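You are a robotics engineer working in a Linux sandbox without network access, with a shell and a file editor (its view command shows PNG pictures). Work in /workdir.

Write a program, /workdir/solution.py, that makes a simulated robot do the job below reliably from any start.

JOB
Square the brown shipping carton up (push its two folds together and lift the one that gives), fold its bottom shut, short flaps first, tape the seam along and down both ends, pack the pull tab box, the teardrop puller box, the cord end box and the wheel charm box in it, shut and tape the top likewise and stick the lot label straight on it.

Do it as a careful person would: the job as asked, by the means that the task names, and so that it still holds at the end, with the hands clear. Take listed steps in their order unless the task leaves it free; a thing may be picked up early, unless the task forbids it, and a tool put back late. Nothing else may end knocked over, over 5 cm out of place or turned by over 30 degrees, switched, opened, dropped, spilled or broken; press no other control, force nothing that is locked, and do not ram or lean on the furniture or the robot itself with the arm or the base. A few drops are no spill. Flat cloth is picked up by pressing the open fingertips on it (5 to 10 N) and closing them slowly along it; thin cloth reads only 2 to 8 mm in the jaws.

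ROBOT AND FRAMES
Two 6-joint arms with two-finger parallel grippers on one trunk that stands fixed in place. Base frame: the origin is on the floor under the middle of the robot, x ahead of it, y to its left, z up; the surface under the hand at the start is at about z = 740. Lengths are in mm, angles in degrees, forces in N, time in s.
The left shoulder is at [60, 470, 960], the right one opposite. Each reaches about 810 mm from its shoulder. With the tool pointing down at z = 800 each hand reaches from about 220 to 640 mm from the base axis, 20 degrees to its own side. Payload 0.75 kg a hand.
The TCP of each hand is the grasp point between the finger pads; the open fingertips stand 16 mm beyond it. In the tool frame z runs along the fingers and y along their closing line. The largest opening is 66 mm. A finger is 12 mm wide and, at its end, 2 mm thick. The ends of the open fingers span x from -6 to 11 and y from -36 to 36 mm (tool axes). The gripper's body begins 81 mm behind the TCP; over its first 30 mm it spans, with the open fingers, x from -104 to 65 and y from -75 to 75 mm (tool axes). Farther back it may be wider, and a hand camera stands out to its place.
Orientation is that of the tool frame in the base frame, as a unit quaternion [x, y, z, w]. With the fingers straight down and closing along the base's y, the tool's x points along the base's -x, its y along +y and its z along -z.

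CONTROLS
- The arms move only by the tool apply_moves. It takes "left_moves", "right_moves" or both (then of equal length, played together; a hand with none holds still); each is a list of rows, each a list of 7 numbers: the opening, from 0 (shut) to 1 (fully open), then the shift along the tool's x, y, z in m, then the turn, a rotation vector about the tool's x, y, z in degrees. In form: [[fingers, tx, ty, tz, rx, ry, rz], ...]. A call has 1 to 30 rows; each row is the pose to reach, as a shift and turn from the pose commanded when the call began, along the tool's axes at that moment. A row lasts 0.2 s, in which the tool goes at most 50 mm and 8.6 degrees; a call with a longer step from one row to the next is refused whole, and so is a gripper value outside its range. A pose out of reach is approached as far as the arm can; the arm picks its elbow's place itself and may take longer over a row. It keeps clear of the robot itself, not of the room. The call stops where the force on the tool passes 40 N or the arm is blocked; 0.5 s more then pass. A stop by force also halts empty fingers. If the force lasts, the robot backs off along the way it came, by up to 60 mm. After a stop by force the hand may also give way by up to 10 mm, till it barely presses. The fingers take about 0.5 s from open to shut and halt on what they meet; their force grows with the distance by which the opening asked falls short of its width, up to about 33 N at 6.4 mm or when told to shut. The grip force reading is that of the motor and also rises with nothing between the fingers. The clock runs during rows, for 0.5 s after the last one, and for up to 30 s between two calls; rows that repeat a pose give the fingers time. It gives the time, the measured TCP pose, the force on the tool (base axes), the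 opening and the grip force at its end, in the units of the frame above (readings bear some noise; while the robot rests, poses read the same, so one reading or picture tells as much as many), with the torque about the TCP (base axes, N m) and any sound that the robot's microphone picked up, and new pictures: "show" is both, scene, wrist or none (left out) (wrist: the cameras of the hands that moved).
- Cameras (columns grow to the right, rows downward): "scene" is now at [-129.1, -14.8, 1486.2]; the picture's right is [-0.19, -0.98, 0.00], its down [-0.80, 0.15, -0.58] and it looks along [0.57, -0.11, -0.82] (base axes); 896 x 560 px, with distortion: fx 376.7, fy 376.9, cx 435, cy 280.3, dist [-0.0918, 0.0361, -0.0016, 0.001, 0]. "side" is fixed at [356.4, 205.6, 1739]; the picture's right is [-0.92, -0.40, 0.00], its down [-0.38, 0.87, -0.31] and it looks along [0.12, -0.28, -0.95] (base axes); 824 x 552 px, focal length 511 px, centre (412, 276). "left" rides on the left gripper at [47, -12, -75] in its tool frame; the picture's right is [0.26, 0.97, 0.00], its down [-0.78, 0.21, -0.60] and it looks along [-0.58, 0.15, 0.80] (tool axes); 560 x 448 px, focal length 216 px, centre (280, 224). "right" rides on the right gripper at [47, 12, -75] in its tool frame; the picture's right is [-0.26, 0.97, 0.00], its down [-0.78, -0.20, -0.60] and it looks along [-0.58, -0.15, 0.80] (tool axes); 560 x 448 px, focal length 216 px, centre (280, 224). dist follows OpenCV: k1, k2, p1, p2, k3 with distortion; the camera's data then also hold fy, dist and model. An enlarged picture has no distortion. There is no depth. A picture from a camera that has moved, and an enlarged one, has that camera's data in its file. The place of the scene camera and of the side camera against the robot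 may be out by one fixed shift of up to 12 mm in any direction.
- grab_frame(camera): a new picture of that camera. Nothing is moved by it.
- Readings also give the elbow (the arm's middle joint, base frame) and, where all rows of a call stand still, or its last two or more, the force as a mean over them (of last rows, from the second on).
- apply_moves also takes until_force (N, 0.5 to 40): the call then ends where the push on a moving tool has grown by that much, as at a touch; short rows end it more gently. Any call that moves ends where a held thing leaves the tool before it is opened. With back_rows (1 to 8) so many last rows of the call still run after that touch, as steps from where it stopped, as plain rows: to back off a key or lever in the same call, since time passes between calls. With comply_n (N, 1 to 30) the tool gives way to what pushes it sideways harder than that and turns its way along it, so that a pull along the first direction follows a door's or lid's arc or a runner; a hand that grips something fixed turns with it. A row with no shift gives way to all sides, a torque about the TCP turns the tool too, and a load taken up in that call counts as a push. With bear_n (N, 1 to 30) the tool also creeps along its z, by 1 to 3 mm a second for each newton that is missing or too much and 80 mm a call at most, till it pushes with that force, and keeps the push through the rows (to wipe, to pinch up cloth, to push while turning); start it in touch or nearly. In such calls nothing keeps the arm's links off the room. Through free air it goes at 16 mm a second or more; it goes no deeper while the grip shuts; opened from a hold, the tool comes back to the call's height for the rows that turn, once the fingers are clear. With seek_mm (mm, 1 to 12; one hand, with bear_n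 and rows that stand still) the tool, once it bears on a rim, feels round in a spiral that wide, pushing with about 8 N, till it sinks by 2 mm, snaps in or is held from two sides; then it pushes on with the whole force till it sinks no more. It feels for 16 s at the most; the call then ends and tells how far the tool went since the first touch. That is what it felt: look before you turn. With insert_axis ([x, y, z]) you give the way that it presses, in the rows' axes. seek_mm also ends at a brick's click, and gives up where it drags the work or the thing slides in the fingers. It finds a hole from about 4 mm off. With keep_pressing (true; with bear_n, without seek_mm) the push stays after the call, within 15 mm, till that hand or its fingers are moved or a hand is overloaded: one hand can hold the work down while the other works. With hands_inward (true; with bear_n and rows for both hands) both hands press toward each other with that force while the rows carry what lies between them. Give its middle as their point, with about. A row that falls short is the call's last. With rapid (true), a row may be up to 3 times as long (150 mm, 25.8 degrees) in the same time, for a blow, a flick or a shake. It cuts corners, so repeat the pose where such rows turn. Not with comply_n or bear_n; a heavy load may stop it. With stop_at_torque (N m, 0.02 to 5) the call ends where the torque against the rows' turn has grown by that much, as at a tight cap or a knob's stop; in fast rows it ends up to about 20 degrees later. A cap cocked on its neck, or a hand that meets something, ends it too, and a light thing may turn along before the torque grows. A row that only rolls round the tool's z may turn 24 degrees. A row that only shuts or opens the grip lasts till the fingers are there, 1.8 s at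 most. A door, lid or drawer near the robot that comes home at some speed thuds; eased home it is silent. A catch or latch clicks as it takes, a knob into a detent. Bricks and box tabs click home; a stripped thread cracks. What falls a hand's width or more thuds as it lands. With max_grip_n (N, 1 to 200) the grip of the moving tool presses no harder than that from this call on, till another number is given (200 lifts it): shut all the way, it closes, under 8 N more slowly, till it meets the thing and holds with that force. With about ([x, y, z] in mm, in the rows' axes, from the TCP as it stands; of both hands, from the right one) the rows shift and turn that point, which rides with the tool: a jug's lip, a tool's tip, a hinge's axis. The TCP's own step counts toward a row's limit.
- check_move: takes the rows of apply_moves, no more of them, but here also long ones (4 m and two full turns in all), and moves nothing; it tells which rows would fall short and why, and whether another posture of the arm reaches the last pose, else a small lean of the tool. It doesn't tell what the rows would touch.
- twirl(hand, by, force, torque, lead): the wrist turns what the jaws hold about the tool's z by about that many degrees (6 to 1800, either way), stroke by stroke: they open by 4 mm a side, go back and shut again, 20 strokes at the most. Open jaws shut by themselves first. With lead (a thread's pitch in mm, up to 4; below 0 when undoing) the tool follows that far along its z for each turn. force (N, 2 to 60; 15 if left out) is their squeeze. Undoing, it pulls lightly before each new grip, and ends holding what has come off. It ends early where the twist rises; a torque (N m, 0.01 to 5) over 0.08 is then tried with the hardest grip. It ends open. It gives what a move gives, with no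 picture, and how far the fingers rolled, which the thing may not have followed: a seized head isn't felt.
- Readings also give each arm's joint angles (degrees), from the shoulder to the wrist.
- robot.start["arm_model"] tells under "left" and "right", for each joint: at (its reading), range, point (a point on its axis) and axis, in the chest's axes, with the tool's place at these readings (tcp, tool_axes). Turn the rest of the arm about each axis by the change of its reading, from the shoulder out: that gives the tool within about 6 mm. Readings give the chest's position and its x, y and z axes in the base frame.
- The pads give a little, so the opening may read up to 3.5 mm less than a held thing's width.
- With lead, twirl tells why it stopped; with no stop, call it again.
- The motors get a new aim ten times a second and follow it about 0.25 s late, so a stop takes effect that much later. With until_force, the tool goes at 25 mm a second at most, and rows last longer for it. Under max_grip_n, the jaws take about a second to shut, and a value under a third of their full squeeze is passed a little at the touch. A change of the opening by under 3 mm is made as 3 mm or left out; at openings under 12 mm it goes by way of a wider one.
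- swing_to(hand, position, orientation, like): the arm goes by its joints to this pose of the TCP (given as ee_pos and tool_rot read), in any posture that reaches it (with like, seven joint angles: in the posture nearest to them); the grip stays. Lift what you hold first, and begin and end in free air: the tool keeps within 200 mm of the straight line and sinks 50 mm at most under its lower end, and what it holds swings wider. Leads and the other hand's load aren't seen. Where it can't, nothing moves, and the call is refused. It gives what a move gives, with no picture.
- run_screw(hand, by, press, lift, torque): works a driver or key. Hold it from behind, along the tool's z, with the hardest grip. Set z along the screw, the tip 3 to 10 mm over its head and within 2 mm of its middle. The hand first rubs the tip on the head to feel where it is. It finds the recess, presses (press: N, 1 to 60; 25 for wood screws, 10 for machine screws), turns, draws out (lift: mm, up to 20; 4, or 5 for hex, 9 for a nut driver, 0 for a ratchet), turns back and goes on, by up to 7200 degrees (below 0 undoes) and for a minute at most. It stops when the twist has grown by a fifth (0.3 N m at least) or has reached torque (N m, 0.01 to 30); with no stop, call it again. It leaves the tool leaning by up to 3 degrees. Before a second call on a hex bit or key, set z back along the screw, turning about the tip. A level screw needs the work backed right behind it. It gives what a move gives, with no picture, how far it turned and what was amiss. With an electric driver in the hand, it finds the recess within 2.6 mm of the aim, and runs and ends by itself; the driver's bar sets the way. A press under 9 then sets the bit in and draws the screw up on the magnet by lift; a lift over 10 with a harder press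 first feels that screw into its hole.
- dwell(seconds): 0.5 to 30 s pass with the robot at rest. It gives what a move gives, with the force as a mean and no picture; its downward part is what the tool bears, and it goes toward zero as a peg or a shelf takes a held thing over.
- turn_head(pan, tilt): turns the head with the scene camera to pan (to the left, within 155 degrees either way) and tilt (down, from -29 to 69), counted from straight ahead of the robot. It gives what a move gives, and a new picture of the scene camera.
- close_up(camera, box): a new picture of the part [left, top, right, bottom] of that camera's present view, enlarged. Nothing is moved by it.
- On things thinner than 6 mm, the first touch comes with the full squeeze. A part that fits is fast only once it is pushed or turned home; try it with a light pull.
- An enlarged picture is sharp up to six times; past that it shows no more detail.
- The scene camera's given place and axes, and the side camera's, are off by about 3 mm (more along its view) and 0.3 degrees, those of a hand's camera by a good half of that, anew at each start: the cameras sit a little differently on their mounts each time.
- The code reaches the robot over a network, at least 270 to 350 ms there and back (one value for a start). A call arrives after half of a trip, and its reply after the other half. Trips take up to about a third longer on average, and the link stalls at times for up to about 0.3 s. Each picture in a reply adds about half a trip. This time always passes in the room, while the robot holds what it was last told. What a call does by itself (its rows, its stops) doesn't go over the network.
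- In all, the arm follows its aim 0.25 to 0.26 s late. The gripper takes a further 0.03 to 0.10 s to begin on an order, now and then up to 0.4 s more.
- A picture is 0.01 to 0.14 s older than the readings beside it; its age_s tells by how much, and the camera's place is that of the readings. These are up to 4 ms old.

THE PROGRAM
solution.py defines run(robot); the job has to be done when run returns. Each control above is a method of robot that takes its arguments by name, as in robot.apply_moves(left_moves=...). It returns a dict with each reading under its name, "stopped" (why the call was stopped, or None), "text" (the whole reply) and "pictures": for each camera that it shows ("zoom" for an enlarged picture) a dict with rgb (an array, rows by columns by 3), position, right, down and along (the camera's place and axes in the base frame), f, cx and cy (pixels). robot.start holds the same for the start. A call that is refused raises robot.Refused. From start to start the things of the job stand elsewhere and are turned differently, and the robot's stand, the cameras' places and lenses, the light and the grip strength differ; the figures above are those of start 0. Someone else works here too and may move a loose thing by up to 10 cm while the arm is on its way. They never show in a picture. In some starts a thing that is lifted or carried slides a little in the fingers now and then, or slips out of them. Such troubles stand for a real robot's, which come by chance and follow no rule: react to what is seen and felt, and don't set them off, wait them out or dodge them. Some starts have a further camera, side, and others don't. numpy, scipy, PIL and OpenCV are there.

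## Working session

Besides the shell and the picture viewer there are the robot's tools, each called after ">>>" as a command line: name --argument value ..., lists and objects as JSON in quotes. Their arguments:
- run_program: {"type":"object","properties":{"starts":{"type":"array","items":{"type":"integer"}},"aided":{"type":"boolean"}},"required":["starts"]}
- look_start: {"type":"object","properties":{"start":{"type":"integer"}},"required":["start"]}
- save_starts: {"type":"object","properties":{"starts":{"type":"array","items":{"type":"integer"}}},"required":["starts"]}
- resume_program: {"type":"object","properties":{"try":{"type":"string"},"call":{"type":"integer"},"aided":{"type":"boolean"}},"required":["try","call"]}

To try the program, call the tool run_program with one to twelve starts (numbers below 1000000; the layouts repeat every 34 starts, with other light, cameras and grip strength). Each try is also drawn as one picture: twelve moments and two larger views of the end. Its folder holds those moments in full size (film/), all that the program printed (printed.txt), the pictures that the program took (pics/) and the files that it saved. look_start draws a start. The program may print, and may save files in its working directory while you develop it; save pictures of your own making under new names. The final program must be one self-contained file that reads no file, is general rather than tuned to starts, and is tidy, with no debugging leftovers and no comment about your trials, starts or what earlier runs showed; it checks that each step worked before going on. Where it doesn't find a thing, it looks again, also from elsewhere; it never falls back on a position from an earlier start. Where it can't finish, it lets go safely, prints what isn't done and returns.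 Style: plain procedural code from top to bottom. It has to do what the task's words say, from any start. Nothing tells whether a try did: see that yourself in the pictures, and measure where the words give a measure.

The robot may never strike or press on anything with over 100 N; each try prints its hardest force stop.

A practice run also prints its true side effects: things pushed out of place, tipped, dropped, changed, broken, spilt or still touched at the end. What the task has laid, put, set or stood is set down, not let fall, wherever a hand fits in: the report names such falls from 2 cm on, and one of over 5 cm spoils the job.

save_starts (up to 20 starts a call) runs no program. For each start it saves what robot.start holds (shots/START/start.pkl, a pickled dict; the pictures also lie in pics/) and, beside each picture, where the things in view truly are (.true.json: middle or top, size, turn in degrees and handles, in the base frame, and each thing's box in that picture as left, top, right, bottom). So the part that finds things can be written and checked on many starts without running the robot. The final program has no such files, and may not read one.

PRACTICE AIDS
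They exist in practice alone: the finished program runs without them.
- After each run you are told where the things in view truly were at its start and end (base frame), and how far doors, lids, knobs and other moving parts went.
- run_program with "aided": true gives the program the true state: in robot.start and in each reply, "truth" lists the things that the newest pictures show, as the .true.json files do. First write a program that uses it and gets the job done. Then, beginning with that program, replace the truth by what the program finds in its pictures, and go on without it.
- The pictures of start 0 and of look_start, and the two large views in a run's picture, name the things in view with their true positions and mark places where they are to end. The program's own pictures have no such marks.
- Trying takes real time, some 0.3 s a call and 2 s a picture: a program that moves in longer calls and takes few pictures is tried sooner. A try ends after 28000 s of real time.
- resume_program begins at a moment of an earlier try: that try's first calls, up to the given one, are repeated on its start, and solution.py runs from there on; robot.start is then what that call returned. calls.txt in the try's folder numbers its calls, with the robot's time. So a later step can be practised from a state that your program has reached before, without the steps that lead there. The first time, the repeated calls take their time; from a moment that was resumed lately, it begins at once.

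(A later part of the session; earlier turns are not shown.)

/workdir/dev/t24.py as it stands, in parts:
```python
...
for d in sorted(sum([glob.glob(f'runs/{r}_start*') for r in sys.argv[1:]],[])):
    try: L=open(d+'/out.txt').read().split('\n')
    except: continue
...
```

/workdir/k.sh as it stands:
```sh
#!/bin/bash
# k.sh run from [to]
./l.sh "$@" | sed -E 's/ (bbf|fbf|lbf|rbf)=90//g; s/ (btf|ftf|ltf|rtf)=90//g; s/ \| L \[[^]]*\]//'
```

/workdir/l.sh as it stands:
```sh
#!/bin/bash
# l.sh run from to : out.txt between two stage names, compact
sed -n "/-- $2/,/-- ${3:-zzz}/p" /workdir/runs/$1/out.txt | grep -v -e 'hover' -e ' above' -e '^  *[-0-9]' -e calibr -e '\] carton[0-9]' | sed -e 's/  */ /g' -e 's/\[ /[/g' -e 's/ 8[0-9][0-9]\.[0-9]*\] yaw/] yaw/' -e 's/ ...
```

>>> run_program --starts '[77,88,89,90,91,92,93,94,95,96,97,98]' --aided true

```text
start 77: the program ran to its end; ended at 1377 s after 835 calls; force stops 0; side effects: none; picture: runs/105_start77/film.png
truly, at the start (base frame, mm): brown shipping carton middle [414.0, -78.0, 742.0], turned -72.0 degrees; pull tab box middle [322.0, 144.0, 757.0], turned -37.0 degrees; brown shipping carton inside top [376.0, -90.0, 818.0], turned -72.0 degrees; teardrop puller box middle [300.0, 264.0, 757.0], turned -175.0 degrees; cord end box middle [518.0, 162.0, 757.0], turned 101.0 degrees; wheel charm box middle [463.0, 288.0, 757.0], turned 156.0 degrees; lot label middle [604.0, 215.0, 815.0], turned -90.0 degrees; brown shipping carton left bottom flap middle [327.0, -69.0, 748.0], turned to 0.0 degrees (shut 90.0, open 0.0); brown shipping carton front bottom flap middle [334.0, -104.0, 742.0], turned to 0.0 degrees (shut 90.0, open 0.0); brown shipping carton left wall middle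 [403.0, -44.0, 748.0], turned to 2.0 degrees (shut 90.0, open 0.0); label feeder middle [630.0, 215.0, 777.0], turned -90.0 degrees; brown shipping carton back bottom flap middle [381.0, -246.0, 751.0], turned to 0.0 degrees (shut 90.0, open 0.0); brown shipping carton left top flap middle [479.0, -19.0, 748.0], turned to 0.0 degrees (shut 90.0, open 0.0); brown shipping carton front top flap middle [493.0, -51.0, 742.0], turned to 0.0 degrees (shut 90.0, open 0.0); brown shipping carton back wall middle [461.0, -220.0, 751.0], turned to 178.0 degrees (shut 90.0, open 0.0); brown shipping carton back top flap middle [540.0, -194.0, 751.0], turned to 0.0 degrees (shut 90.0, open 0.0)
truly, at the end (base frame, mm): brown shipping carton middle [451.0, -63.0, 787.0], turned -70.0 degrees; pull tab box middle [359.0, -31.0, 764.0], turned 22.0 degrees; brown shipping carton inside top [379.0, -89.0, 748.0], turned -70.0 degrees; teardrop puller box middle [384.0, -91.0, 760.0], turned -159.0 degrees; cord end box middle [357.0, -27.0, 798.0], turned -160.0 degrees; wheel charm box middle [378.0, -91.0, 794.0], turned -159.0 degrees; lot label middle [407.0, -83.0, 835.0], turned -159.0 degrees; red tape gun middle [478.0, -388.0, 769.0], turned 4.0 degrees
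truly, parts that move: brown shipping carton left bottom flap turns from 90 (shut) to 0 (open) degrees: 0 at the start, -1.1 to 90.1 on the way, 89.7 at the end; brown shipping carton front bottom flap turns from 90 (shut) to 0 (open) degrees: 0 at the start, -1.3 to 90.4 on the way, 90 at the end; brown shipping carton left wall turns from 90 (shut) to 0 (open) degrees: 2 at the start, 2 to 134.5 on the way, 88.8 at the end; brown shipping carton back bottom flap turns from 90 (shut) to 0 (open) degrees: 0 at the start, -8.8 to 90.4 on the way, 90 at the end; brown shipping carton left top flap turns from 90 (shut) to 0 (open) degrees: 0 at the start, 0 to 91 on the way, 89.9 at the end; brown shipping carton front top flap turns from 90 (shut) to 0 (open) degrees: 0 at the start, 0 to 90.3 on the way, 90.3 at the end; brown shipping carton back wall turns from 90 (shut) to 0 (open) degrees: 178 at the start, 45.1 to 178 on the way, 91.2 at the end; brown shipping carton back top flap turns from 90 (shut) to 0 (open) degrees: 0 at the start, -2.5 to 90.3 on the way, 90 at the end
solution.py:510: RuntimeWarning: invalid value encountered in arccos
  print(f"{tag:9s} t={latest['time']:.0f} d {d} yaw {np.degrees(np.arctan2(-sx[0],sx[1]))-carton['yaw']:.1f} tilt {np.degrees(np.arccos(np.abs(F[2]).max())):.0f} {fl} | L {K.T@(point('left')-aim('left'))} R {K.T@(point('right')-aim('right'))}",x)

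start 88: the program ran to its end; ended at 1470 s after 910 calls; force stops 0; side effects: none; picture: runs/105_start88/film.png
truly, at the start (base frame, mm): brown shipping carton middle [449.0, -268.0, 742.0], turned -70.0 degrees; pull tab box middle [326.0, -18.0, 757.0], turned 177.0 degrees; brown shipping carton inside top [412.0, -282.0, 818.0], turned -70.0 degrees; teardrop puller box middle [314.0, 89.0, 757.0], turned -65.0 degrees; cord end box middle [507.0, 2.0, 757.0], turned 108.0 degrees; wheel charm box middle [453.0, 132.0, 757.0], turned -36.0 degrees; lot label middle [598.0, 69.0, 815.0], turned -90.0 degrees; brown shipping carton left bottom flap middle [362.0, -263.0, 748.0], turned to 0.0 degrees (shut 90.0, open 0.0); brown shipping carton front bottom flap middle [371.0, -297.0, 742.0], turned to 0.0 degrees (shut 90.0, open 0.0); brown shipping carton left wall middle [437.0, -235.0, 748.0], turned to 2.0 degrees (shut 90.0, open 0.0); label feeder middle [624.0, 69.0, 777.0], turned -90.0 degrees; brown shipping carton left top flap middle [512.0, -207.0, 748.0], turned to 0.0 degrees (shut 90.0, open 0.0); brown shipping carton front top flap middle [528.0, -239.0, 742.0], turned to 0.0 degrees (shut 90.0, open 0.0); brown shipping carton back bottom flap middle [423.0, -437.0, 751.0], turned to 0.0 degrees (shut 90.0, open 0.0); brown shipping carton back wall middle [501.0, -408.0, 751.0], turned to 178.0 degrees (shut 90.0, open 0.0); brown shipping carton back top flap middle [580.0, -379.0, 751.0], turned to 0.0 degrees (shut 90.0, open 0.0)
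truly, at the end (base frame, mm): brown shipping carton middle [456.0, -119.0, 787.0], turned -84.0 degrees; pull tab box middle [380.0, -67.0, 764.0], turned -173.0 degrees; teardrop puller box middle [383.0, -133.0, 760.0], turned 6.0 degrees; cord end box middle [375.0, -64.0, 798.0], turned -175.0 degrees; wheel charm box middle [379.0, -133.0, 794.0], turned 6.0 degrees; lot label middle [413.0, -135.0, 835.0], turned -174.0 degrees; red tape gun middle [450.0, -606.0, 769.0], turned 13.0 degrees; brown shipping carton right wall middle [391.0, -239.0, 787.0], turned to 89.3 degrees (shut 90.0, open 0.0); brown shipping carton right top flap middle [387.0, -201.0, 829.0], turned to 89.9 degrees (shut 90.0, open 0.0)
truly, parts that move: brown shipping carton left bottom flap turns from 90 (shut) to 0 (open) degrees: 0 at the start, 0 to 90 on the way, 89.7 at the end; brown shipping carton front bottom flap turns from 90 (shut) to 0 (open) degrees: 0 at the start, -0.5 to 90.3 on the way, 90 at the end; brown shipping carton left wall turns from 90 (shut) to 0 (open) degrees: 2 at the start, 2 to 134.6 on the way, 89.3 at the end; brown shipping carton left top flap turns from 90 (shut) to 0 (open) degrees: 0 at the start, 0 to 91.2 on the way, 89.9 at the end; brown shipping carton front top flap turns from 90 (shut) to 0 (open) degrees: 0 at the start, -0.9 to 90.3 on the way, 90.2 at the end; brown shipping carton back bottom flap turns from 90 (shut) to 0 (open) degrees: 0 at the start, -9 to 90.3 on the way, 90 at the end; brown shipping carton back wall turns from 90 (shut) to 0 (open) degrees: 178 at the start, 45 to 178 on the way, 90.7 at the end; brown shipping carton back top flap turns from 90 (shut) to 0 (open) degrees: 0 at the start, -1.5 to 90.3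 on the way, 90 at the end

start 89: the program ran to its end; ended at 1441 s after 900 calls; force stops 0; side effects: none; picture: runs/105_start89/film.png
truly, at the start (base frame, mm): brown shipping carton middle [433.0, -234.0, 742.0], turned -118.0 degrees; pull tab box middle [312.0, -8.0, 757.0], turned -109.0 degrees; brown shipping carton inside top [398.0, -215.0, 818.0], turned -118.0 degrees; teardrop puller box middle [315.0, 148.0, 757.0], turned -82.0 degrees; cord end box middle [478.0, -8.0, 757.0], turned 48.0 degrees; wheel charm box middle [491.0, 132.0, 757.0], turned -58.0 degrees; lot label middle [605.0, 58.0, 815.0], turned -108.0 degrees; brown shipping carton left bottom flap middle [379.0, -165.0, 748.0], turned to 0.0 degrees (shut 90.0, open 0.0); brown shipping carton front bottom flap middle [359.0, -194.0, 742.0], turned to 0.0 degrees (shut 90.0, open 0.0); brown shipping carton left wall middle [449.0, -203.0, 748.0], turned to 2.0 degrees (shut 90.0, open 0.0); brown shipping carton left top flap middle [520.0, -240.0, 748.0], turned to 0.0 degrees (shut 90.0, open 0.0); brown shipping carton back bottom flap middle [288.0, -327.0, 751.0], turned to 0.0 degrees (shut 90.0, open 0.0); brown shipping carton front top flap middle [506.0, -273.0, 742.0], turned to 0.0 degrees (shut 90.0, open 0.0); brown shipping carton back wall middle [362.0, -366.0, 751.0], turned to 178.0 degrees (shut 90.0, open 0.0); brown shipping carton back top flap middle [436.0, -406.0, 751.0], turned to 0.0 degrees (shut 90.0, open 0.0); label feeder middle [630.0, 50.0, 777.0], turned -108.0 degrees
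truly, at the end (base frame, mm): brown shipping carton middle [461.0, -133.0, 787.0], turned -83.0 degrees; pull tab box middle [380.0, -84.0, 764.0], turned 5.0 degrees; teardrop puller box middle [387.0, -150.0, 760.0], turned 5.0 degrees; cord end box middle [378.0, -80.0, 798.0], turned -177.0 degrees; wheel charm box middle [387.0, -148.0, 794.0], turned 4.0 degrees; lot label middle [418.0, -147.0, 835.0], turned -173.0 degrees; red tape gun middle [442.0, -629.0, 769.0], turned 4.0 degrees; brown shipping carton right top flap middle [394.0, -215.0, 829.0], turned to 89.9 degrees (shut 90.0, open 0.0); brown shipping carton right wall middle [398.0, -253.0, 787.0], turned to 89.8 degrees (shut 90.0, open 0.0)
truly, parts that move: brown shipping carton left bottom flap turns from 90 (shut) to 0 (open) degrees: 0 at the start, 0 to 90 on the way, 89.7 at the end; brown shipping carton front bottom flap turns from 90 (shut) to 0 (open) degrees: 0 at the start, -0.5 to 90.3 on the way, 90 at the end; brown shipping carton left wall turns from 90 (shut) to 0 (open) degrees: 2 at the start, 2 to 110.1 on the way, 89.8 at the end; brown shipping carton left top flap turns from 90 (shut) to 0 (open) degrees: 0 at the start, 0 to 90 on the way, 89.9 at the end; brown shipping carton back bottom flap turns from 90 (shut) to 0 (open) degrees: 0 at the start, -9.2 to 90.3 on the way, 90 at the end; brown shipping carton front top flap turns from 90 (shut) to 0 (open) degrees: 0 at the start, -1.3 to 90.3 on the way, 90.2 at the end; brown shipping carton back wall turns from 90 (shut) to 0 (open) degrees: 178 at the start, 45.4 to 178 on the way, 90.2 at the end; brown shipping carton back top flap turns from 90 (shut) to 0 (open) degrees: 0 at the start, -2.1 to 90.3 on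 the way, 89.9 at the end

start 90: the program ran to its end; ended at 1481 s after 914 calls; force stops 0; side effects: none; picture: runs/105_start90/film.png
truly, at the start (base frame, mm): brown shipping carton middle [429.0, -127.0, 742.0], turned -73.0 degrees; pull tab box middle [373.0, 64.0, 757.0], turned -39.0 degrees; brown shipping carton inside top [391.0, -138.0, 818.0], turned -73.0 degrees; teardrop puller box middle [369.0, 189.0, 757.0], turned 152.0 degrees; cord end box middle [531.0, 53.0, 757.0], turned -1.0 degrees; wheel charm box middle [492.0, 165.0, 757.0], turned 21.0 degrees; lot label middle [647.0, 98.0, 815.0], turned -91.0 degrees; brown shipping carton left bottom flap middle [342.0, -116.0, 748.0], turned to 0.0 degrees (shut 90.0, open 0.0); brown shipping carton front bottom flap middle [348.0, -151.0, 742.0], turned to 0.0 degrees (shut 90.0, open 0.0); brown shipping carton left wall middle [419.0, -93.0, 748.0], turned to 2.0 degrees (shut 90.0, open 0.0); brown shipping carton back bottom flap middle [392.0, -294.0, 751.0], turned to 0.0 degrees (shut 90.0, open 0.0); brown shipping carton left top flap middle [495.0, -70.0, 748.0], turned to 0.0 degrees (shut 90.0, open 0.0); brown shipping carton front top flap middle [509.0, -103.0, 742.0], turned to 0.0 degrees (shut 90.0, open 0.0); brown shipping carton back wall middle [472.0, -270.0, 751.0], turned to 178.0 degrees (shut 90.0, open 0.0); label feeder middle [673.0, 97.0, 777.0], turned -91.0 degrees; brown shipping carton back top flap middle [552.0, -246.0, 751.0], turned to 0.0 degrees (shut 90.0, open 0.0)
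truly, at the end (base frame, mm): brown shipping carton middle [461.0, -103.0, 787.0], turned -83.0 degrees; pull tab box middle [382.0, -42.0, 764.0], turned 4.0 degrees; brown shipping carton inside top [385.0, -112.0, 748.0], turned -83.0 degrees; teardrop puller box middle [388.0, -107.0, 760.0], turned -176.0 degrees; cord end box middle [379.0, -43.0, 798.0], turned 4.0 degrees; wheel charm box middle [391.0, -109.0, 794.0], turned 2.0 degrees; lot label middle [416.0, -109.0, 835.0], turned -173.0 degrees; red tape gun middle [514.0, -499.0, 769.0], turned 21.0 degrees; brown shipping carton right wall middle [398.0, -222.0, 787.0], turned to 90.9 degrees (shut 90.0, open 0.0); brown shipping carton right top flap middle [394.0, -184.0, 829.0], turned to 89.8 degrees (shut 90.0, open 0.0)
truly, parts that move: brown shipping carton left bottom flap turns from 90 (shut) to 0 (open) degrees: 0 at the start, 0 to 90.6 on the way, 89.7 at the end; brown shipping carton front bottom flap turns from 90 (shut) to 0 (open) degrees: 0 at the start, -4 to 90.3 on the way, 90 at the end; brown shipping carton left wall turns from 90 (shut) to 0 (open) degrees: 2 at the start, 2 to 133.9 on the way, 90.9 at the end; brown shipping carton back bottom flap turns from 90 (shut) to 0 (open) degrees: 0 at the start, -8.3 to 90.3 on the way, 90 at the end; brown shipping carton left top flap turns from 90 (shut) to 0 (open) degrees: 0 at the start, 0 to 90 on the way, 89.8 at the end; brown shipping carton front top flap turns from 90 (shut) to 0 (open) degrees: 0 at the start, 0 to 90.3 on the way, 90.1 at the end; brown shipping carton back wall turns from 90 (shut) to 0 (open) degrees: 178 at the start, 46.1 to 178 on the way, 89.1 at the end; brown shipping carton back top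 flap turns from 90 (shut) to 0 (open) degrees: 0 at the start, -2.8 to 90.3 on the way, 90 at the end

start 91: the program ran to its end; ended at 1420 s after 898 calls; force stops 0; side effects: none; picture: runs/105_start91/film.png
truly, at the start (base frame, mm): brown shipping carton middle [384.0, -215.0, 742.0], turned -90.0 degrees; pull tab box middle [326.0, 35.0, 757.0], turned -44.0 degrees; brown shipping carton inside top [344.0, -214.0, 818.0], turned -90.0 degrees; teardrop puller box middle [316.0, 153.0, 757.0], turned -64.0 degrees; cord end box middle [498.0, -8.0, 757.0], turned 121.0 degrees; wheel charm box middle [489.0, 157.0, 757.0], turned 130.0 degrees; lot label middle [604.0, 65.0, 815.0], turned -90.0 degrees; brown shipping carton front top flap middle [468.0, -215.0, 742.0], turned to 0.0 degrees (shut 90.0, open 0.0); brown shipping carton back wall middle [383.0, -364.0, 751.0], turned to 178.0 degrees (shut 90.0, open 0.0); brown shipping carton back top flap middle [467.0, -365.0, 751.0], turned to 0.0 degrees (shut 90.0, open 0.0); brown shipping carton left wall middle [384.0, -179.0, 748.0], turned to 2.0 degrees (shut 90.0, open 0.0); brown shipping carton left top flap middle [464.0, -180.0, 748.0], turned to 0.0 degrees (shut 90.0, open 0.0); brown shipping carton front bottom flap middle [300.0, -214.0, 742.0], turned to 0.0 degrees (shut 90.0, open 0.0); brown shipping carton back bottom flap middle [299.0, -364.0, 751.0], turned to 0.0 degrees (shut 90.0, open 0.0); brown shipping carton left bottom flap middle [304.0, -179.0, 748.0], turned to 0.0 degrees (shut 90.0, open 0.0); red tape gun middle [458.0, -568.0, 769.0], turned 27.0 degrees
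truly, at the end (base frame, mm): brown shipping carton middle [462.0, -124.0, 787.0], turned -83.0 degrees; pull tab box middle [384.0, -68.0, 764.0], turned 5.0 degrees; teardrop puller box middle [391.0, -133.0, 760.0], turned 5.0 degrees; cord end box middle [379.0, -66.0, 798.0], turned -175.0 degrees; wheel charm box middle [387.0, -134.0, 794.0], turned -175.0 degrees; lot label middle [416.0, -132.0, 835.0], turned -173.0 degrees; red tape gun middle [463.0, -563.0, 769.0], turned 29.0 degrees; brown shipping carton right wall middle [399.0, -243.0, 787.0], turned to 90.9 degrees (shut 90.0, open 0.0); brown shipping carton right top flap middle [395.0, -205.0, 829.0], turned to 89.8 degrees (shut 90.0, open 0.0)
truly, parts that move: brown shipping carton front top flap turns from 90 (shut) to 0 (open) degrees: 0 at the start, 0 to 90.3 on the way, 90.1 at the end; brown shipping carton back wall turns from 90 (shut) to 0 (open) degrees: 178 at the start, 45 to 178 on the way, 89.1 at the end; brown shipping carton back top flap turns from 90 (shut) to 0 (open) degrees: 0 at the start, -1.8 to 90.3 on the way, 89.9 at the end; brown shipping carton left wall turns from 90 (shut) to 0 (open) degrees: 2 at the start, 2 to 112.8 on the way, 90.9 at the end; brown shipping carton left top flap turns from 90 (shut) to 0 (open) degrees: 0 at the start, 0 to 90.3 on the way, 89.8 at the end; brown shipping carton front bottom flap turns from 90 (shut) to 0 (open) degrees: 0 at the start, -0.2 to 90.3 on the way, 90 at the end; brown shipping carton back bottom flap turns from 90 (shut) to 0 (open) degrees: 0 at the start, -7.4 to 90.3 on the way, 90 at the end; brown shipping carton left bottom flap turns from 90 (shut) to 0 (open) degrees: 0 at the start, 0 to 90.5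 on the way, 89.7 at the end

start 92: the program ran to its end; ended at 1067 s after 592 calls; force stops 1, the hardest at 40 N; side effects: none; picture: runs/105_start92/film.png
truly, at the start (base frame, mm): pull tab box middle [345.0, 125.0, 757.0], turned -6.0 degrees; brown shipping carton inside top [441.0, -62.0, 818.0], turned -113.0 degrees; teardrop puller box middle [347.0, 278.0, 757.0], turned 17.0 degrees; cord end box middle [485.0, 189.0, 757.0], turned 7.0 degrees; wheel charm box middle [472.0, 304.0, 757.0], turned -127.0 degrees; lot label middle [600.0, 175.0, 815.0], turned -98.0 degrees; brown shipping carton back bottom flap middle [343.0, -183.0, 751.0], turned to 0.0 degrees (shut 90.0, open 0.0); brown shipping carton front bottom flap middle [401.0, -45.0, 742.0], turned to 0.0 degrees (shut 90.0, open 0.0); brown shipping carton left bottom flap middle [418.0, -14.0, 748.0], turned to 0.0 degrees (shut 90.0, open 0.0); brown shipping carton right bottom flap middle [333.0, -217.0, 744.0], turned to -0.0 degrees (shut 90.0, open 0.0); brown shipping carton back wall middle [420.0, -216.0, 751.0], turned to 178.0 degrees (shut 90.0, open 0.0); brown shipping carton left wall middle [491.0, -45.0, 748.0], turned to 2.0 degrees (shut 90.0, open 0.0); brown shipping carton back top flap middle [498.0, -248.0, 751.0], turned to 0.0 degrees (shut 90.0, open 0.0); label feeder middle [626.0, 171.0, 777.0], turned -98.0 degrees; brown shipping carton front top flap middle [555.0, -110.0, 742.0], turned to 0.0 degrees (shut 90.0, open 0.0); brown shipping carton left top flap middle [565.0, -76.0, 748.0], turned to 0.0 degrees (shut 90.0, open 0.0)
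truly, at the end (base frame, mm): brown shipping carton middle [448.0, 42.0, 787.0], turned -95.0 degrees; pull tab box middle [382.0, 115.0, 764.0], turned -4.0 degrees; teardrop puller box middle [376.0, 48.0, 760.0], turned -3.0 degrees; cord end box middle [392.0, 101.0, 798.0], turned -2.0 degrees; wheel charm box middle [483.0, 209.0, 757.0], turned -130.0 degrees; lot label middle [600.0, 175.0, 815.0], turned -98.0 degrees; red tape gun middle [452.0, -534.0, 769.0], turned 3.0 degrees; brown shipping carton left top flap middle [381.0, 159.0, 867.0], turned to 0.0 degrees (shut 90.0, open 0.0)
truly, parts that move: brown shipping carton back bottom flap turns from 90 (shut) to 0 (open) degrees: 0 at the start, -8.8 to 90.3 on the way, 90 at the end; brown shipping carton front bottom flap turns from 90 (shut) to 0 (open) degrees: 0 at the start, -2.4 to 90.3 on the way, 90 at the end; brown shipping carton left bottom flap turns from 90 (shut) to 0 (open) degrees: 0 at the start, 0 to 90.4 on the way, 89.7 at the end; brown shipping carton right bottom flap turns from 90 (shut) to 0 (open) degrees: -0 at the start, -0.4 to 151.7 on the way, 89.7 at the end; brown shipping carton back wall turns from 90 (shut) to 0 (open) degrees: 178 at the start, 45 to 178 on the way, 90.7 at the end; brown shipping carton left wall turns from 90 (shut) to 0 (open) degrees: 2 at the start, 2 to 134.4 on the way, 89.3 at the end; brown shipping carton back top flap turns from 90 (shut) to 0 (open) degrees: 0 at the start, 0 to 18.7 on the way, 7.7 at the end; brown shipping carton front top flap turns from 90 (shut) to 0 (open) degrees: 0 at the start, -0.1 to 1.4 on the way, 0 at the end
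TROUBLE the wheel charm box was not found ['attempt:1724', 'pack_box:1564', 'park_box:2024', 'find:894']

start 93: the program ran to its end; ended at 1842 s after 1070 calls; force stops 2, the hardest at 40 N; side effects: none; picture: runs/105_start93/film.png
truly, at the start (base frame, mm): brown shipping carton middle [409.0, -194.0, 742.0], turned -82.0 degrees; pull tab box middle [324.0, -6.0, 757.0], turned 154.0 degrees; brown shipping carton inside top [370.0, -199.0, 818.0], turned -82.0 degrees; teardrop puller box middle [313.0, 160.0, 757.0], turned -163.0 degrees; cord end box middle [468.0, 26.0, 757.0], turned -25.0 degrees; wheel charm box middle [461.0, 145.0, 757.0], turned 61.0 degrees; lot label middle [603.0, 80.0, 815.0], turned -96.0 degrees; brown shipping carton left wall middle [404.0, -159.0, 748.0], turned to 2.0 degrees (shut 90.0, open 0.0); brown shipping carton back wall middle [429.0, -342.0, 751.0], turned to 178.0 degrees (shut 90.0, open 0.0); brown shipping carton front bottom flap middle [326.0, -205.0, 742.0], turned to 0.0 degrees (shut 90.0, open 0.0); brown shipping carton left bottom flap middle [325.0, -170.0, 748.0], turned to 0.0 degrees (shut 90.0, open 0.0); brown shipping carton front top flap middle [492.0, -183.0, 742.0], turned to 0.0 degrees (shut 90.0, open 0.0); brown shipping carton back bottom flap middle [346.0, -354.0, 751.0], turned to 0.0 degrees (shut 90.0, open 0.0); brown shipping carton left top flap middle [484.0, -149.0, 748.0], turned to 0.0 degrees (shut 90.0, open 0.0); brown shipping carton back top flap middle [512.0, -331.0, 751.0], turned to 0.0 degrees (shut 90.0, open 0.0); label feeder middle [629.0, 77.0, 777.0], turned -96.0 degrees
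truly, at the end (base frame, mm): brown shipping carton middle [462.0, -107.0, 787.0], turned -84.0 degrees; pull tab box middle [385.0, -51.0, 764.0], turned -174.0 degrees; teardrop puller box middle [389.0, -116.0, 760.0], turned -172.0 degrees; cord end box middle [382.0, -50.0, 798.0], turned 6.0 degrees; wheel charm box middle [390.0, -116.0, 794.0], turned -173.0 degrees; lot label middle [416.0, -117.0, 835.0], turned -174.0 degrees; red tape gun middle [450.0, -563.0, 769.0], turned -2.0 degrees; brown shipping carton right wall middle [398.0, -228.0, 787.0], turned to 89.6 degrees (shut 90.0, open 0.0); brown shipping carton right top flap middle [393.0, -190.0, 829.0], turned to 89.7 degrees (shut 90.0, open 0.0)
truly, parts that move: brown shipping carton left wall turns from 90 (shut) to 0 (open) degrees: 2 at the start, 2 to 134.4 on the way, 89.6 at the end; brown shipping carton back wall turns from 90 (shut) to 0 (open) degrees: 178 at the start, 45 to 178 on the way, 90.4 at the end; brown shipping carton front bottom flap turns from 90 (shut) to 0 (open) degrees: 0 at the start, -1.2 to 90.3 on the way, 90 at the end; brown shipping carton left bottom flap turns from 90 (shut) to 0 (open) degrees: 0 at the start, 0 to 91.5 on the way, 89.7 at the end; brown shipping carton front top flap turns from 90 (shut) to 0 (open) degrees: 0 at the start, -0.2 to 90.3 on the way, 90 at the end; brown shipping carton back bottom flap turns from 90 (shut) to 0 (open) degrees: 0 at the start, -8.7 to 90.3 on the way, 90 at the end; brown shipping carton left top flap turns from 90 (shut) to 0 (open) degrees: 0 at the start, 0 to 90 on the way, 89.7 at the end; brown shipping carton back top flap turns from 90 (shut) to 0 (open) degrees: 0 at the start, -1.6 to 90.3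 on the way, 89.7 at the end

start 94: the program ran to its end; ended at 1504 s after 921 calls; force stops 0; side effects: none; picture: runs/105_start94/film.png
truly, at the start (base frame, mm): brown shipping carton middle [470.0, -140.0, 742.0], turned -90.0 degrees; pull tab box middle [414.0, 38.0, 757.0], turned 84.0 degrees; brown shipping carton inside top [430.0, -140.0, 818.0], turned -90.0 degrees; teardrop puller box middle [350.0, 158.0, 757.0], turned 150.0 degrees; cord end box middle [527.0, 57.0, 757.0], turned -22.0 degrees; wheel charm box middle [518.0, 153.0, 757.0], turned 1.0 degrees; lot label middle [654.0, 115.0, 815.0], turned -90.0 degrees; brown shipping carton left bottom flap middle [390.0, -105.0, 748.0], turned to 0.0 degrees (shut 90.0, open 0.0); brown shipping carton front bottom flap middle [386.0, -140.0, 742.0], turned to 0.0 degrees (shut 90.0, open 0.0); brown shipping carton back bottom flap middle [386.0, -290.0, 751.0], turned to 0.0 degrees (shut 90.0, open 0.0); brown shipping carton left wall middle [470.0, -105.0, 748.0], turned to 2.0 degrees (shut 90.0, open 0.0); brown shipping carton back wall middle [470.0, -290.0, 751.0], turned to 178.0 degrees (shut 90.0, open 0.0); brown shipping carton left top flap middle [550.0, -105.0, 748.0], turned to 0.0 degrees (shut 90.0, open 0.0); brown shipping carton front top flap middle [554.0, -140.0, 742.0], turned to 0.0 degrees (shut 90.0, open 0.0); brown shipping carton back top flap middle [554.0, -290.0, 751.0], turned to 0.0 degrees (shut 90.0, open 0.0); label feeder middle [680.0, 115.0, 777.0], turned -90.0 degrees
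truly, at the end (base frame, mm): brown shipping carton middle [459.0, -68.0, 787.0], turned -69.0 degrees; pull tab box middle [370.0, -31.0, 764.0], turned -157.0 degrees; teardrop puller box middle [390.0, -96.0, 760.0], turned -160.0 degrees; cord end box middle [367.0, -31.0, 798.0], turned 22.0 degrees; wheel charm box middle [390.0, -96.0, 794.0], turned 20.0 degrees; lot label middle [417.0, -88.0, 835.0], turned -159.0 degrees; red tape gun middle [503.0, -537.0, 769.0], turned 12.0 degrees
truly, parts that move: brown shipping carton left bottom flap turns from 90 (shut) to 0 (open) degrees: 0 at the start, 0 to 90.5 on the way, 89.7 at the end; brown shipping carton front bottom flap turns from 90 (shut) to 0 (open) degrees: 0 at the start, -0.2 to 90.3 on the way, 90 at the end; brown shipping carton back bottom flap turns from 90 (shut) to 0 (open) degrees: 0 at the start, -8.3 to 90.3 on the way, 90 at the end; brown shipping carton left wall turns from 90 (shut) to 0 (open) degrees: 2 at the start, 2 to 135 on the way, 89.2 at the end; brown shipping carton back wall turns from 90 (shut) to 0 (open) degrees: 178 at the start, 45 to 178 on the way, 90.8 at the end; brown shipping carton left top flap turns from 90 (shut) to 0 (open) degrees: 0 at the start, 0 to 90 on the way, 89.9 at the end; brown shipping carton front top flap turns from 90 (shut) to 0 (open) degrees: 0 at the start, -1.3 to 90.3 on the way, 90.2 at the end; brown shipping carton back top flap turns from 90 (shut) to 0 (open) degrees: 0 at the start, -1.3 to 90.3 on the way, 89.9 at the end

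start 95: the program ran to its end; ended at 1430 s after 892 calls; force stops 0; side effects: none; picture: runs/105_start95/film.png
truly, at the start (base frame, mm): brown shipping carton middle [413.0, -130.0, 742.0], turned -95.0 degrees; pull tab box middle [299.0, 132.0, 757.0], turned -64.0 degrees; brown shipping carton inside top [373.0, -127.0, 818.0], turned -95.0 degrees; teardrop puller box middle [299.0, 277.0, 757.0], turned -96.0 degrees; cord end box middle [458.0, 186.0, 757.0], turned 2.0 degrees; wheel charm box middle [462.0, 280.0, 757.0], turned -137.0 degrees; lot label middle [594.0, 174.0, 815.0], turned -93.0 degrees; brown shipping carton left bottom flap middle [336.0, -89.0, 748.0], turned to 0.0 degrees (shut 90.0, open 0.0); brown shipping carton left wall middle [416.0, -95.0, 748.0], turned to 2.0 degrees (shut 90.0, open 0.0); brown shipping carton front bottom flap middle [329.0, -124.0, 742.0], turned to 0.0 degrees (shut 90.0, open 0.0); brown shipping carton left top flap middle [495.0, -102.0, 748.0], turned to 0.0 degrees (shut 90.0, open 0.0); brown shipping carton front top flap middle [496.0, -137.0, 742.0], turned to 0.0 degrees (shut 90.0, open 0.0); label feeder middle [620.0, 172.0, 777.0], turned -93.0 degrees; brown shipping carton back bottom flap middle [318.0, -273.0, 751.0], turned to 0.0 degrees (shut 90.0, open 0.0); brown shipping carton back wall middle [401.0, -280.0, 751.0], turned to 178.0 degrees (shut 90.0, open 0.0); brown shipping carton back top flap middle [485.0, -286.0, 751.0], turned to 0.0 degrees (shut 90.0, open 0.0)
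truly, at the end (base frame, mm): brown shipping carton middle [446.0, -71.0, 787.0], turned -70.0 degrees; pull tab box middle [355.0, -38.0, 764.0], turned 23.0 degrees; teardrop puller box middle [377.0, -100.0, 760.0], turned -159.0 degrees; cord end box middle [351.0, -36.0, 798.0], turned 21.0 degrees; wheel charm box middle [376.0, -100.0, 794.0], turned -159.0 degrees; lot label middle [406.0, -89.0, 835.0], turned -159.0 degrees; red tape gun middle [476.0, -453.0, 769.0], turned -11.0 degrees; brown shipping carton right top flap middle [400.0, -168.0, 829.0], turned to 89.9 degrees (shut 90.0, open 0.0)
truly, parts that move: brown shipping carton left bottom flap turns from 90 (shut) to 0 (open) degrees: 0 at the start, -0.5 to 90 on the way, 89.7 at the end; brown shipping carton left wall turns from 90 (shut) to 0 (open) degrees: 2 at the start, 2 to 134.7 on the way, 89 at the end; brown shipping carton front bottom flap turns from 90 (shut) to 0 (open) degrees: 0 at the start, -1.5 to 90.3 on the way, 90 at the end; brown shipping carton left top flap turns from 90 (shut) to 0 (open) degrees: 0 at the start, 0 to 90 on the way, 89.9 at the end; brown shipping carton front top flap turns from 90 (shut) to 0 (open) degrees: 0 at the start, -0.2 to 90.3 on the way, 90.2 at the end; brown shipping carton back bottom flap turns from 90 (shut) to 0 (open) degrees: 0 at the start, -8.6 to 90.3 on the way, 90 at the end; brown shipping carton back wall turns from 90 (shut) to 0 (open) degrees: 178 at the start, 45 to 178 on the way, 91 at the end; brown shipping carton back top flap turns from 90 (shut) to 0 (open) degrees: 0 at the start, -2.2 to 90.3 on the way, 90.1 at the end

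start 96: the program ran to its end; ended at 980 s after 562 calls; force stops 1, the hardest at 47 N; side effects: none; picture: runs/105_start96/film.png
truly, at the start (base frame, mm): brown shipping carton middle [471.0, -109.0, 742.0], turned -63.0 degrees; pull tab box middle [404.0, 72.0, 757.0], turned 35.0 degrees; brown shipping carton inside top [435.0, -127.0, 818.0], turned -63.0 degrees; teardrop puller box middle [372.0, 194.0, 757.0], turned 41.0 degrees; cord end box middle [528.0, 76.0, 757.0], turned -180.0 degrees; wheel charm box middle [521.0, 168.0, 757.0], turned 6.0 degrees; lot label middle [639.0, 75.0, 815.0], turned -107.0 degrees; brown shipping carton left bottom flap middle [383.0, -115.0, 748.0], turned to 0.0 degrees (shut 90.0, open 0.0); brown shipping carton front bottom flap middle [396.0, -148.0, 742.0], turned to 0.0 degrees (shut 90.0, open 0.0); brown shipping carton left wall middle [454.0, -78.0, 748.0], turned to 2.0 degrees (shut 90.0, open 0.0); brown shipping carton back bottom flap middle [465.0, -281.0, 751.0], turned to 0.0 degrees (shut 90.0, open 0.0); brown shipping carton left top flap middle [525.0, -41.0, 748.0], turned to 0.0 degrees (shut 90.0, open 0.0); brown shipping carton front top flap middle [545.0, -71.0, 742.0], turned to 0.0 degrees (shut 90.0, open 0.0); brown shipping carton back wall middle [540.0, -242.0, 751.0], turned to 178.0 degrees (shut 90.0, open 0.0); label feeder middle [664.0, 68.0, 777.0], turned -107.0 degrees; brown shipping carton back top flap middle [614.0, -204.0, 751.0], turned to 0.0 degrees (shut 90.0, open 0.0)
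truly, at the end (base frame, mm): brown shipping carton middle [313.0, -128.0, 861.0], turned -61.0 degrees; pull tab box middle [593.0, 293.0, 757.0], turned -91.0 degrees; brown shipping carton inside top [380.0, -91.0, 901.0], turned -61.0 degrees; teardrop puller box middle [325.0, 293.0, 757.0], turned 90.0 degrees; cord end box middle [504.0, 291.0, 757.0], turned 90.0 degrees; wheel charm box middle [415.0, 292.0, 757.0], turned -90.0 degrees; lot label middle [639.0, 75.0, 815.0], turned -107.0 degrees; brown shipping carton right bottom flap middle [418.0, -158.0, 902.0], turned to 91.8 degrees (shut 90.0, open 0.0); brown shipping carton left bottom flap middle [345.0, -30.0, 903.0], turned to 89.9 degrees (shut 90.0, open 0.0); brown shipping carton right wall middle [435.0, -192.0, 861.0], turned to 87.4 degrees (shut 90.0, open 0.0); brown shipping carton left wall middle [328.0, 4.0, 861.0], turned to 87.4 degrees (shut 90.0, open 0.0); brown shipping carton back bottom flap middle [417.0, -78.0, 907.0], turned to 90.2 degrees (shut 90.0, open 0.0); brown shipping carton front bottom flap middle [346.0, -110.0, 907.0], turned to 90.3 degrees (shut 90.0, open 0.0); brown shipping carton right top flap middle [435.0, -192.0, 782.0], turned to 0.0 degrees (shut 90.0, open 0.0); brown shipping carton left top flap middle [328.0, 4.0, 782.0], turned to 0.0 degrees (shut 90.0, open 0.0); red tape gun middle [434.0, -424.0, 789.0], turned 68.0 degrees
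truly, parts that move: brown shipping carton left bottom flap turns from 90 (shut) to 0 (open) degrees: 0 at the start, 0 to 90.1 on the way, 89.9 at the end; brown shipping carton front bottom flap turns from 90 (shut) to 0 (open) degrees: 0 at the start, -1 to 90.4 on the way, 90.3 at the end; brown shipping carton left wall turns from 90 (shut) to 0 (open) degrees: 2 at the start, 2 to 133.3 on the way, 87.4 at the end; brown shipping carton back bottom flap turns from 90 (shut) to 0 (open) degrees: 0 at the start, -9.4 to 90.4 on the way, 90.2 at the end; brown shipping carton left top flap turns from 90 (shut) to 0 (open) degrees: 0 at the start, 0 to 0 on the way, 0 at the end; brown shipping carton front top flap turns from 90 (shut) to 0 (open) degrees: 0 at the start, -1.2 to 1.5 on the way, 1.1 at the end; brown shipping carton back wall turns from 90 (shut) to 0 (open) degrees: 178 at the start, 45 to 178 on the way, 92.6 at the end; brown shipping carton back top flap turns from 90 (shut) to 0 (open) degrees: 0 at the start, -1.3 to 2.5 on the way, -0.7 at the end
TROUBLE stopped in row 5 (right hand): the force on the tool passed its limit at 47 N (the reading ['attempt:1724', 'tape_up:1435', 'shift_carton:1535', 'take_carton:1502', 'both:1492', 'move:319']

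start 97: the program ran to its end; ended at 1486 s after 886 calls; force stops 0; side effects: none; picture: runs/105_start97/film.png
truly, at the start (base frame, mm): pull tab box middle [355.0, 142.0, 757.0], turned -127.0 degrees; brown shipping carton inside top [474.0, -34.0, 818.0], turned -92.0 degrees; teardrop puller box middle [342.0, 263.0, 757.0], turned 54.0 degrees; cord end box middle [557.0, 146.0, 757.0], turned -133.0 degrees; wheel charm box middle [495.0, 263.0, 757.0], turned 129.0 degrees; lot label middle [654.0, 215.0, 815.0], turned -90.0 degrees; brown shipping carton front bottom flap middle [430.0, -33.0, 742.0], turned to 0.0 degrees (shut 90.0, open 0.0); brown shipping carton left bottom flap middle [435.0, 2.0, 748.0], turned to 0.0 degrees (shut 90.0, open 0.0); brown shipping carton back bottom flap middle [425.0, -182.0, 751.0], turned to 0.0 degrees (shut 90.0, open 0.0); brown shipping carton left wall middle [515.0, 0.0, 748.0], turned to 2.0 degrees (shut 90.0, open 0.0); brown shipping carton back wall middle [509.0, -185.0, 751.0], turned to 178.0 degrees (shut 90.0, open 0.0); brown shipping carton left top flap middle [595.0, -3.0, 748.0], turned to 0.0 degrees (shut 90.0, open 0.0); brown shipping carton front top flap middle [597.0, -38.0, 742.0], turned to 0.0 degrees (shut 90.0, open 0.0); brown shipping carton back top flap middle [592.0, -188.0, 751.0], turned to 0.0 degrees (shut 90.0, open 0.0); label feeder middle [680.0, 215.0, 777.0], turned -90.0 degrees
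truly, at the end (base frame, mm): brown shipping carton middle [451.0, -63.0, 787.0], turned -70.0 degrees; pull tab box middle [362.0, -31.0, 764.0], turned 21.0 degrees; teardrop puller box middle [384.0, -92.0, 760.0], turned -161.0 degrees; cord end box middle [357.0, -29.0, 798.0], turned -159.0 degrees; wheel charm box middle [380.0, -94.0, 794.0], turned -161.0 degrees; lot label middle [413.0, -87.0, 835.0], turned -160.0 degrees; red tape gun middle [517.0, -489.0, 769.0], turned 8.0 degrees
truly, parts that move: brown shipping carton front bottom flap turns from 90 (shut) to 0 (open) degrees: 0 at the start, -1.4 to 90.3 on the way, 90 at the end; brown shipping carton left bottom flap turns from 90 (shut) to 0 (open) degrees: 0 at the start, -1.3 to 90 on the way, 89.7 at the end; brown shipping carton back bottom flap turns from 90 (shut) to 0 (open) degrees: 0 at the start, -8.5 to 90.3 on the way, 90 at the end; brown shipping carton left wall turns from 90 (shut) to 0 (open) degrees: 2 at the start, 2 to 135 on the way, 88.3 at the end; brown shipping carton back wall turns from 90 (shut) to 0 (open) degrees: 178 at the start, 45 to 178 on the way, 91.7 at the end; brown shipping carton left top flap turns from 90 (shut) to 0 (open) degrees: 0 at the start, 0 to 91.8 on the way, 90 at the end; brown shipping carton front top flap turns from 90 (shut) to 0 (open) degrees: 0 at the start, -0.6 to 90.3 on the way, 90.3 at the end; brown shipping carton back top flap turns from 90 (shut) to 0 (open) degrees: 0 at the start, -1 to 90.3 on the way, 90.1 at the end

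start 98: the program ran to its end; ended at 410 s after 277 calls; force stops 3, the hardest at 45 N; side effects: none; picture: runs/105_start98/film.png
truly, at the start (base frame, mm): brown shipping carton middle [435.0, -147.0, 742.0], turned -108.0 degrees; pull tab box middle [347.0, 94.0, 757.0], turned -113.0 degrees; brown shipping carton inside top [397.0, -134.0, 818.0], turned -108.0 degrees; teardrop puller box middle [312.0, 238.0, 757.0], turned 115.0 degrees; cord end box middle [504.0, 85.0, 757.0], turned -108.0 degrees; wheel charm box middle [469.0, 199.0, 757.0], turned -174.0 degrees; lot label middle [599.0, 164.0, 815.0], turned -85.0 degrees; brown shipping carton left bottom flap middle [370.0, -89.0, 748.0], turned to 0.0 degrees (shut 90.0, open 0.0); brown shipping carton front bottom flap middle [355.0, -121.0, 742.0], turned to 0.0 degrees (shut 90.0, open 0.0); brown shipping carton back bottom flap middle [309.0, -263.0, 751.0], turned to 0.0 degrees (shut 90.0, open 0.0); brown shipping carton left wall middle [446.0, -113.0, 748.0], turned to 2.0 degrees (shut 90.0, open 0.0); label feeder middle [625.0, 167.0, 777.0], turned -85.0 degrees; brown shipping carton back wall middle [389.0, -289.0, 751.0], turned to 178.0 degrees (shut 90.0, open 0.0); brown shipping carton left top flap middle [522.0, -138.0, 748.0], turned to 0.0 degrees (shut 90.0, open 0.0); brown shipping carton front top flap middle [515.0, -172.0, 742.0], turned to 0.0 degrees (shut 90.0, open 0.0); brown shipping carton back top flap middle [469.0, -315.0, 751.0], turned to 0.0 degrees (shut 90.0, open 0.0)
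truly, at the end (base frame, mm): brown shipping carton middle [492.0, -154.0, 742.0], turned -122.0 degrees; pull tab box middle [377.0, 290.0, 757.0], turned -90.0 degrees; brown shipping carton inside top [458.0, -133.0, 819.0], turned -122.0 degrees; teardrop puller box middle [290.0, 292.0, 757.0], turned -90.0 degrees; cord end box middle [378.0, 417.0, 757.0], turned -89.0 degrees; wheel charm box middle [290.0, 417.0, 757.0], turned 90.0 degrees; lot label middle [599.0, 164.0, 815.0], turned -85.0 degrees; brown shipping carton left bottom flap middle [443.0, -82.0, 748.0], turned to 0.3 degrees (shut 90.0, open 0.0); brown shipping carton front bottom flap middle [421.0, -110.0, 742.0], turned to -0.1 degrees (shut 90.0, open 0.0); brown shipping carton right bottom flap middle [326.0, -269.0, 744.0], turned to -0.0 degrees (shut 90.0, open 0.0); brown shipping carton back wall middle [413.0, -281.0, 751.0], turned to 178.0 degrees (shut 90.0, open 0.0); brown shipping carton back bottom flap middle [342.0, -237.0, 751.0], turned to 0.0 degrees (shut 90.0, open 0.0); brown shipping carton left wall middle [511.0, -124.0, 748.0], turned to 2.0 degrees (shut 90.0, open 0.0); brown shipping carton back top flap middle [484.0, -325.0, 751.0], turned to 0.0 degrees (shut 90.0, open 0.0); red tape gun middle [463.0, -540.0, 769.0], turned -6.0 degrees; brown shipping carton left top flap middle [578.0, -166.0, 748.0], turned to 0.0 degrees (shut 90.0, open 0.0)
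truly, parts that move: brown shipping carton left bottom flap turns from 90 (shut) to 0 (open) degrees: 0 at the start, 0 to 0.4 on the way, 0.3 at the end; brown shipping carton front bottom flap turns from 90 (shut) to 0 (open) degrees: 0 at the start, -0.1 to 0.1 on the way, -0.1 at the end; brown shipping carton back bottom flap turns from 90 (shut) to 0 (open) degrees: 0 at the start, 0 to 0 on the way, 0 at the end; brown shipping carton left wall turns from 90 (shut) to 0 (open) degrees: 2 at the start, 2 to 2 on the way, 2 at the end; brown shipping carton back wall turns from 90 (shut) to 0 (open) degrees: 178 at the start, 178 to 178 on the way, 178 at the end; brown shipping carton left top flap turns from 90 (shut) to 0 (open) degrees: 0 at the start, 0 to 0 on the way, 0 at the end; brown shipping carton front top flap turns from 90 (shut) to 0 (open) degrees: 0 at the start, 0 to 0.1 on the way, 0 at the end; brown shipping carton back top flap turns from 90 (shut) to 0 (open) degrees: 0 at the start, 0 to 0 on the way, 0 at the end
TROUBLE stopped in row 6 (right hand): the force on the tool passed its limit at 45 N (the reading ['attempt:1724', 'square_carton:2171', 'go:323', 'move:319', 'send:548', 'send:286']
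```

```bash
cd /workdir; grep -E "Trying|held up|healed|limit at" runs/105*/out.txt | sed 's/runs\/105_start//; s/\/out.txt//' | cut -c1-120 | uniq -c; echo; CUT=150 ./k.sh 105_start92 packc | cut -c1-150; echo; CUT=150 ./k.sh 105_start98 square | cut -c1-150 | head -30; grep site runs/105_start98/out.txt; grep "square_carton:2171" runs/105_start98/log.txt | head -8 | cut -c1-220
```

```text
      1 89:Trying again, as the pull tab box slipped out of the hand.
      1 92:   >> stopped in row 11 (left hand): the force on the tool passed its limit at 40 N (the readings are from after the 
      2 92:Trying again, as the wheel charm box was not found.
      1 93:Trying again, as the cord end box slipped out of the hand.
      1 93:Trying again, as the pull tab box slipped out of the hand.
      1 93:   >> stopped in row 6 (right hand): the force on the tool passed its limit at 40 N (the readings are from after the 
      1 93:Trying again, as an end wall was not felt.
      1 93:   >> stopped in row 8 (right hand): the force on the tool passed its limit at 40 N (the readings are from after the 
      1 95:Trying again, as the label was not gripped.
      1 96:Trying again, as an end wall was not felt.
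      1 96:Trying again, as a pose was out of reach.
      1 96:Setting down was held up, as the tape gun slipped out of the hand.
      1 96:   >> stopped in row 5 (right hand): the force on the tool passed its limit at 47 N (the readings are from after the 
      1 96:TROUBLE Trouble('stopped in row 5 (right hand): the force on the tool passed its limit at 47 N (the readings are from
      1 96:Stopped, as stopped in row 5 (right hand): the force on the tool passed its limit at 47 N (the readings are from afte
      1 98:   >> stopped in row 6 (right hand): the force on the tool passed its limit at 40 N (the readings are from after the 
      1 98:Trying again, as stopped in row 6 (right hand): the force on the tool passed its limit at 40 N (the readings are from
      1 98:   >> stopped in row 6 (right hand): the force on the tool passed its limit at 44 N (the readings are from after the 
      1 98:Trying again, as stopped in row 6 (right hand): the force on the tool passed its limit at 44 N (the readings are from
      1 98:   >> stopped in row 6 (right hand): the force on the tool passed its limit at 45 N (the readings are from after the 
      1 98:TROUBLE Trouble('stopped in row 6 (right hand): the force on the tool passed its limit at 45 N (the readings are from
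      1 98:Stopped, as stopped in row 6 (right hand): the force on the tool passed its limit at 45 N (the readings are from afte

[881] -- packc
[898] last look cord 0.7
[905] lifted cord in hand [18.1 -1.3 -4.2] tilt 1 w 51.3
[937] packed cord [-15.8 15.3 -2.9]
[964] -- packw
[980] last look wheel None
[982] search wheel charm box
Trying again, as the wheel charm box was not found.
[1017] search wheel charm box
Trying again, as the wheel charm box was not found.
[1042] search wheel charm box
TROUBLE Trouble('the wheel charm box was not found') ['run:2272', 'attempt:2301', 'attempt:1724', 'pack_box:1564', 'park_box:2024', 'find:894']
Stopped, as the wheel charm box was not found. Not done: pack the boxes, shut its top, tape its top, stick the label on.

[240] -- square
[254] dragged true ([470.0, -143.0, 742.0], -25.0, 0) wall 2.0 goal [465. -145. -24.8] L [-3.7 -0.5 -0.4] R [1.1 0.9 -0.1]
[277] lip in 25 4.2
[279] lip 743.8 6.5 2.7
 >> stopped in row 6 (right hand): the force on the tool passed its limit at 40 N 
Trying again, as stopped in row 6 (right hand): the force on the tool passed its limit at 40 N 
[329] lip in 0 4.0
[331] lip 743.6 6.5 2.9
 >> stopped in row 6 (right hand): the force on the tool passed its limit at 44 N 
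Trying again, as stopped in row 6 (right hand): the force on the tool passed its limit at 44 N 
[386] lip in 0 4.5
[388] lip 743.5 6.5 2.8
 >> stopped in row 6 (right hand): the force on the tool passed its limit at 45 N 
TROUBLE Trouble('stopped in row 6 (right hand): the force on the tool passed its limit at 45 N 
Stopped, as stopped in row 6 (right hand): the force on the tool passed its limit at 45 N 
[65] site [ 465.  -145.   -24.8] [ 436.  -145.8  -17.8] 240 493
293 square_carton:2171 r [322 -373 740] e[-0.1 -0 0.1] r[0 -0 -0] F[6 0 -5] w65.7 q[6 17 144 85 25 -47]
346 square_carton:2171 r [321 -369 740] e[0.1 0.2 0.5] r[-0 -0 -0] F[8 -1 -6] w65.9 q[8 17 145 90 23 -47]
403 square_carton:2171 r [319 -364 740] e[-0.2 0.1 0 ] r[-0 -0 -0] F[7 -0 -7] w65.9 q[9 17 146 94 22 -48]
```

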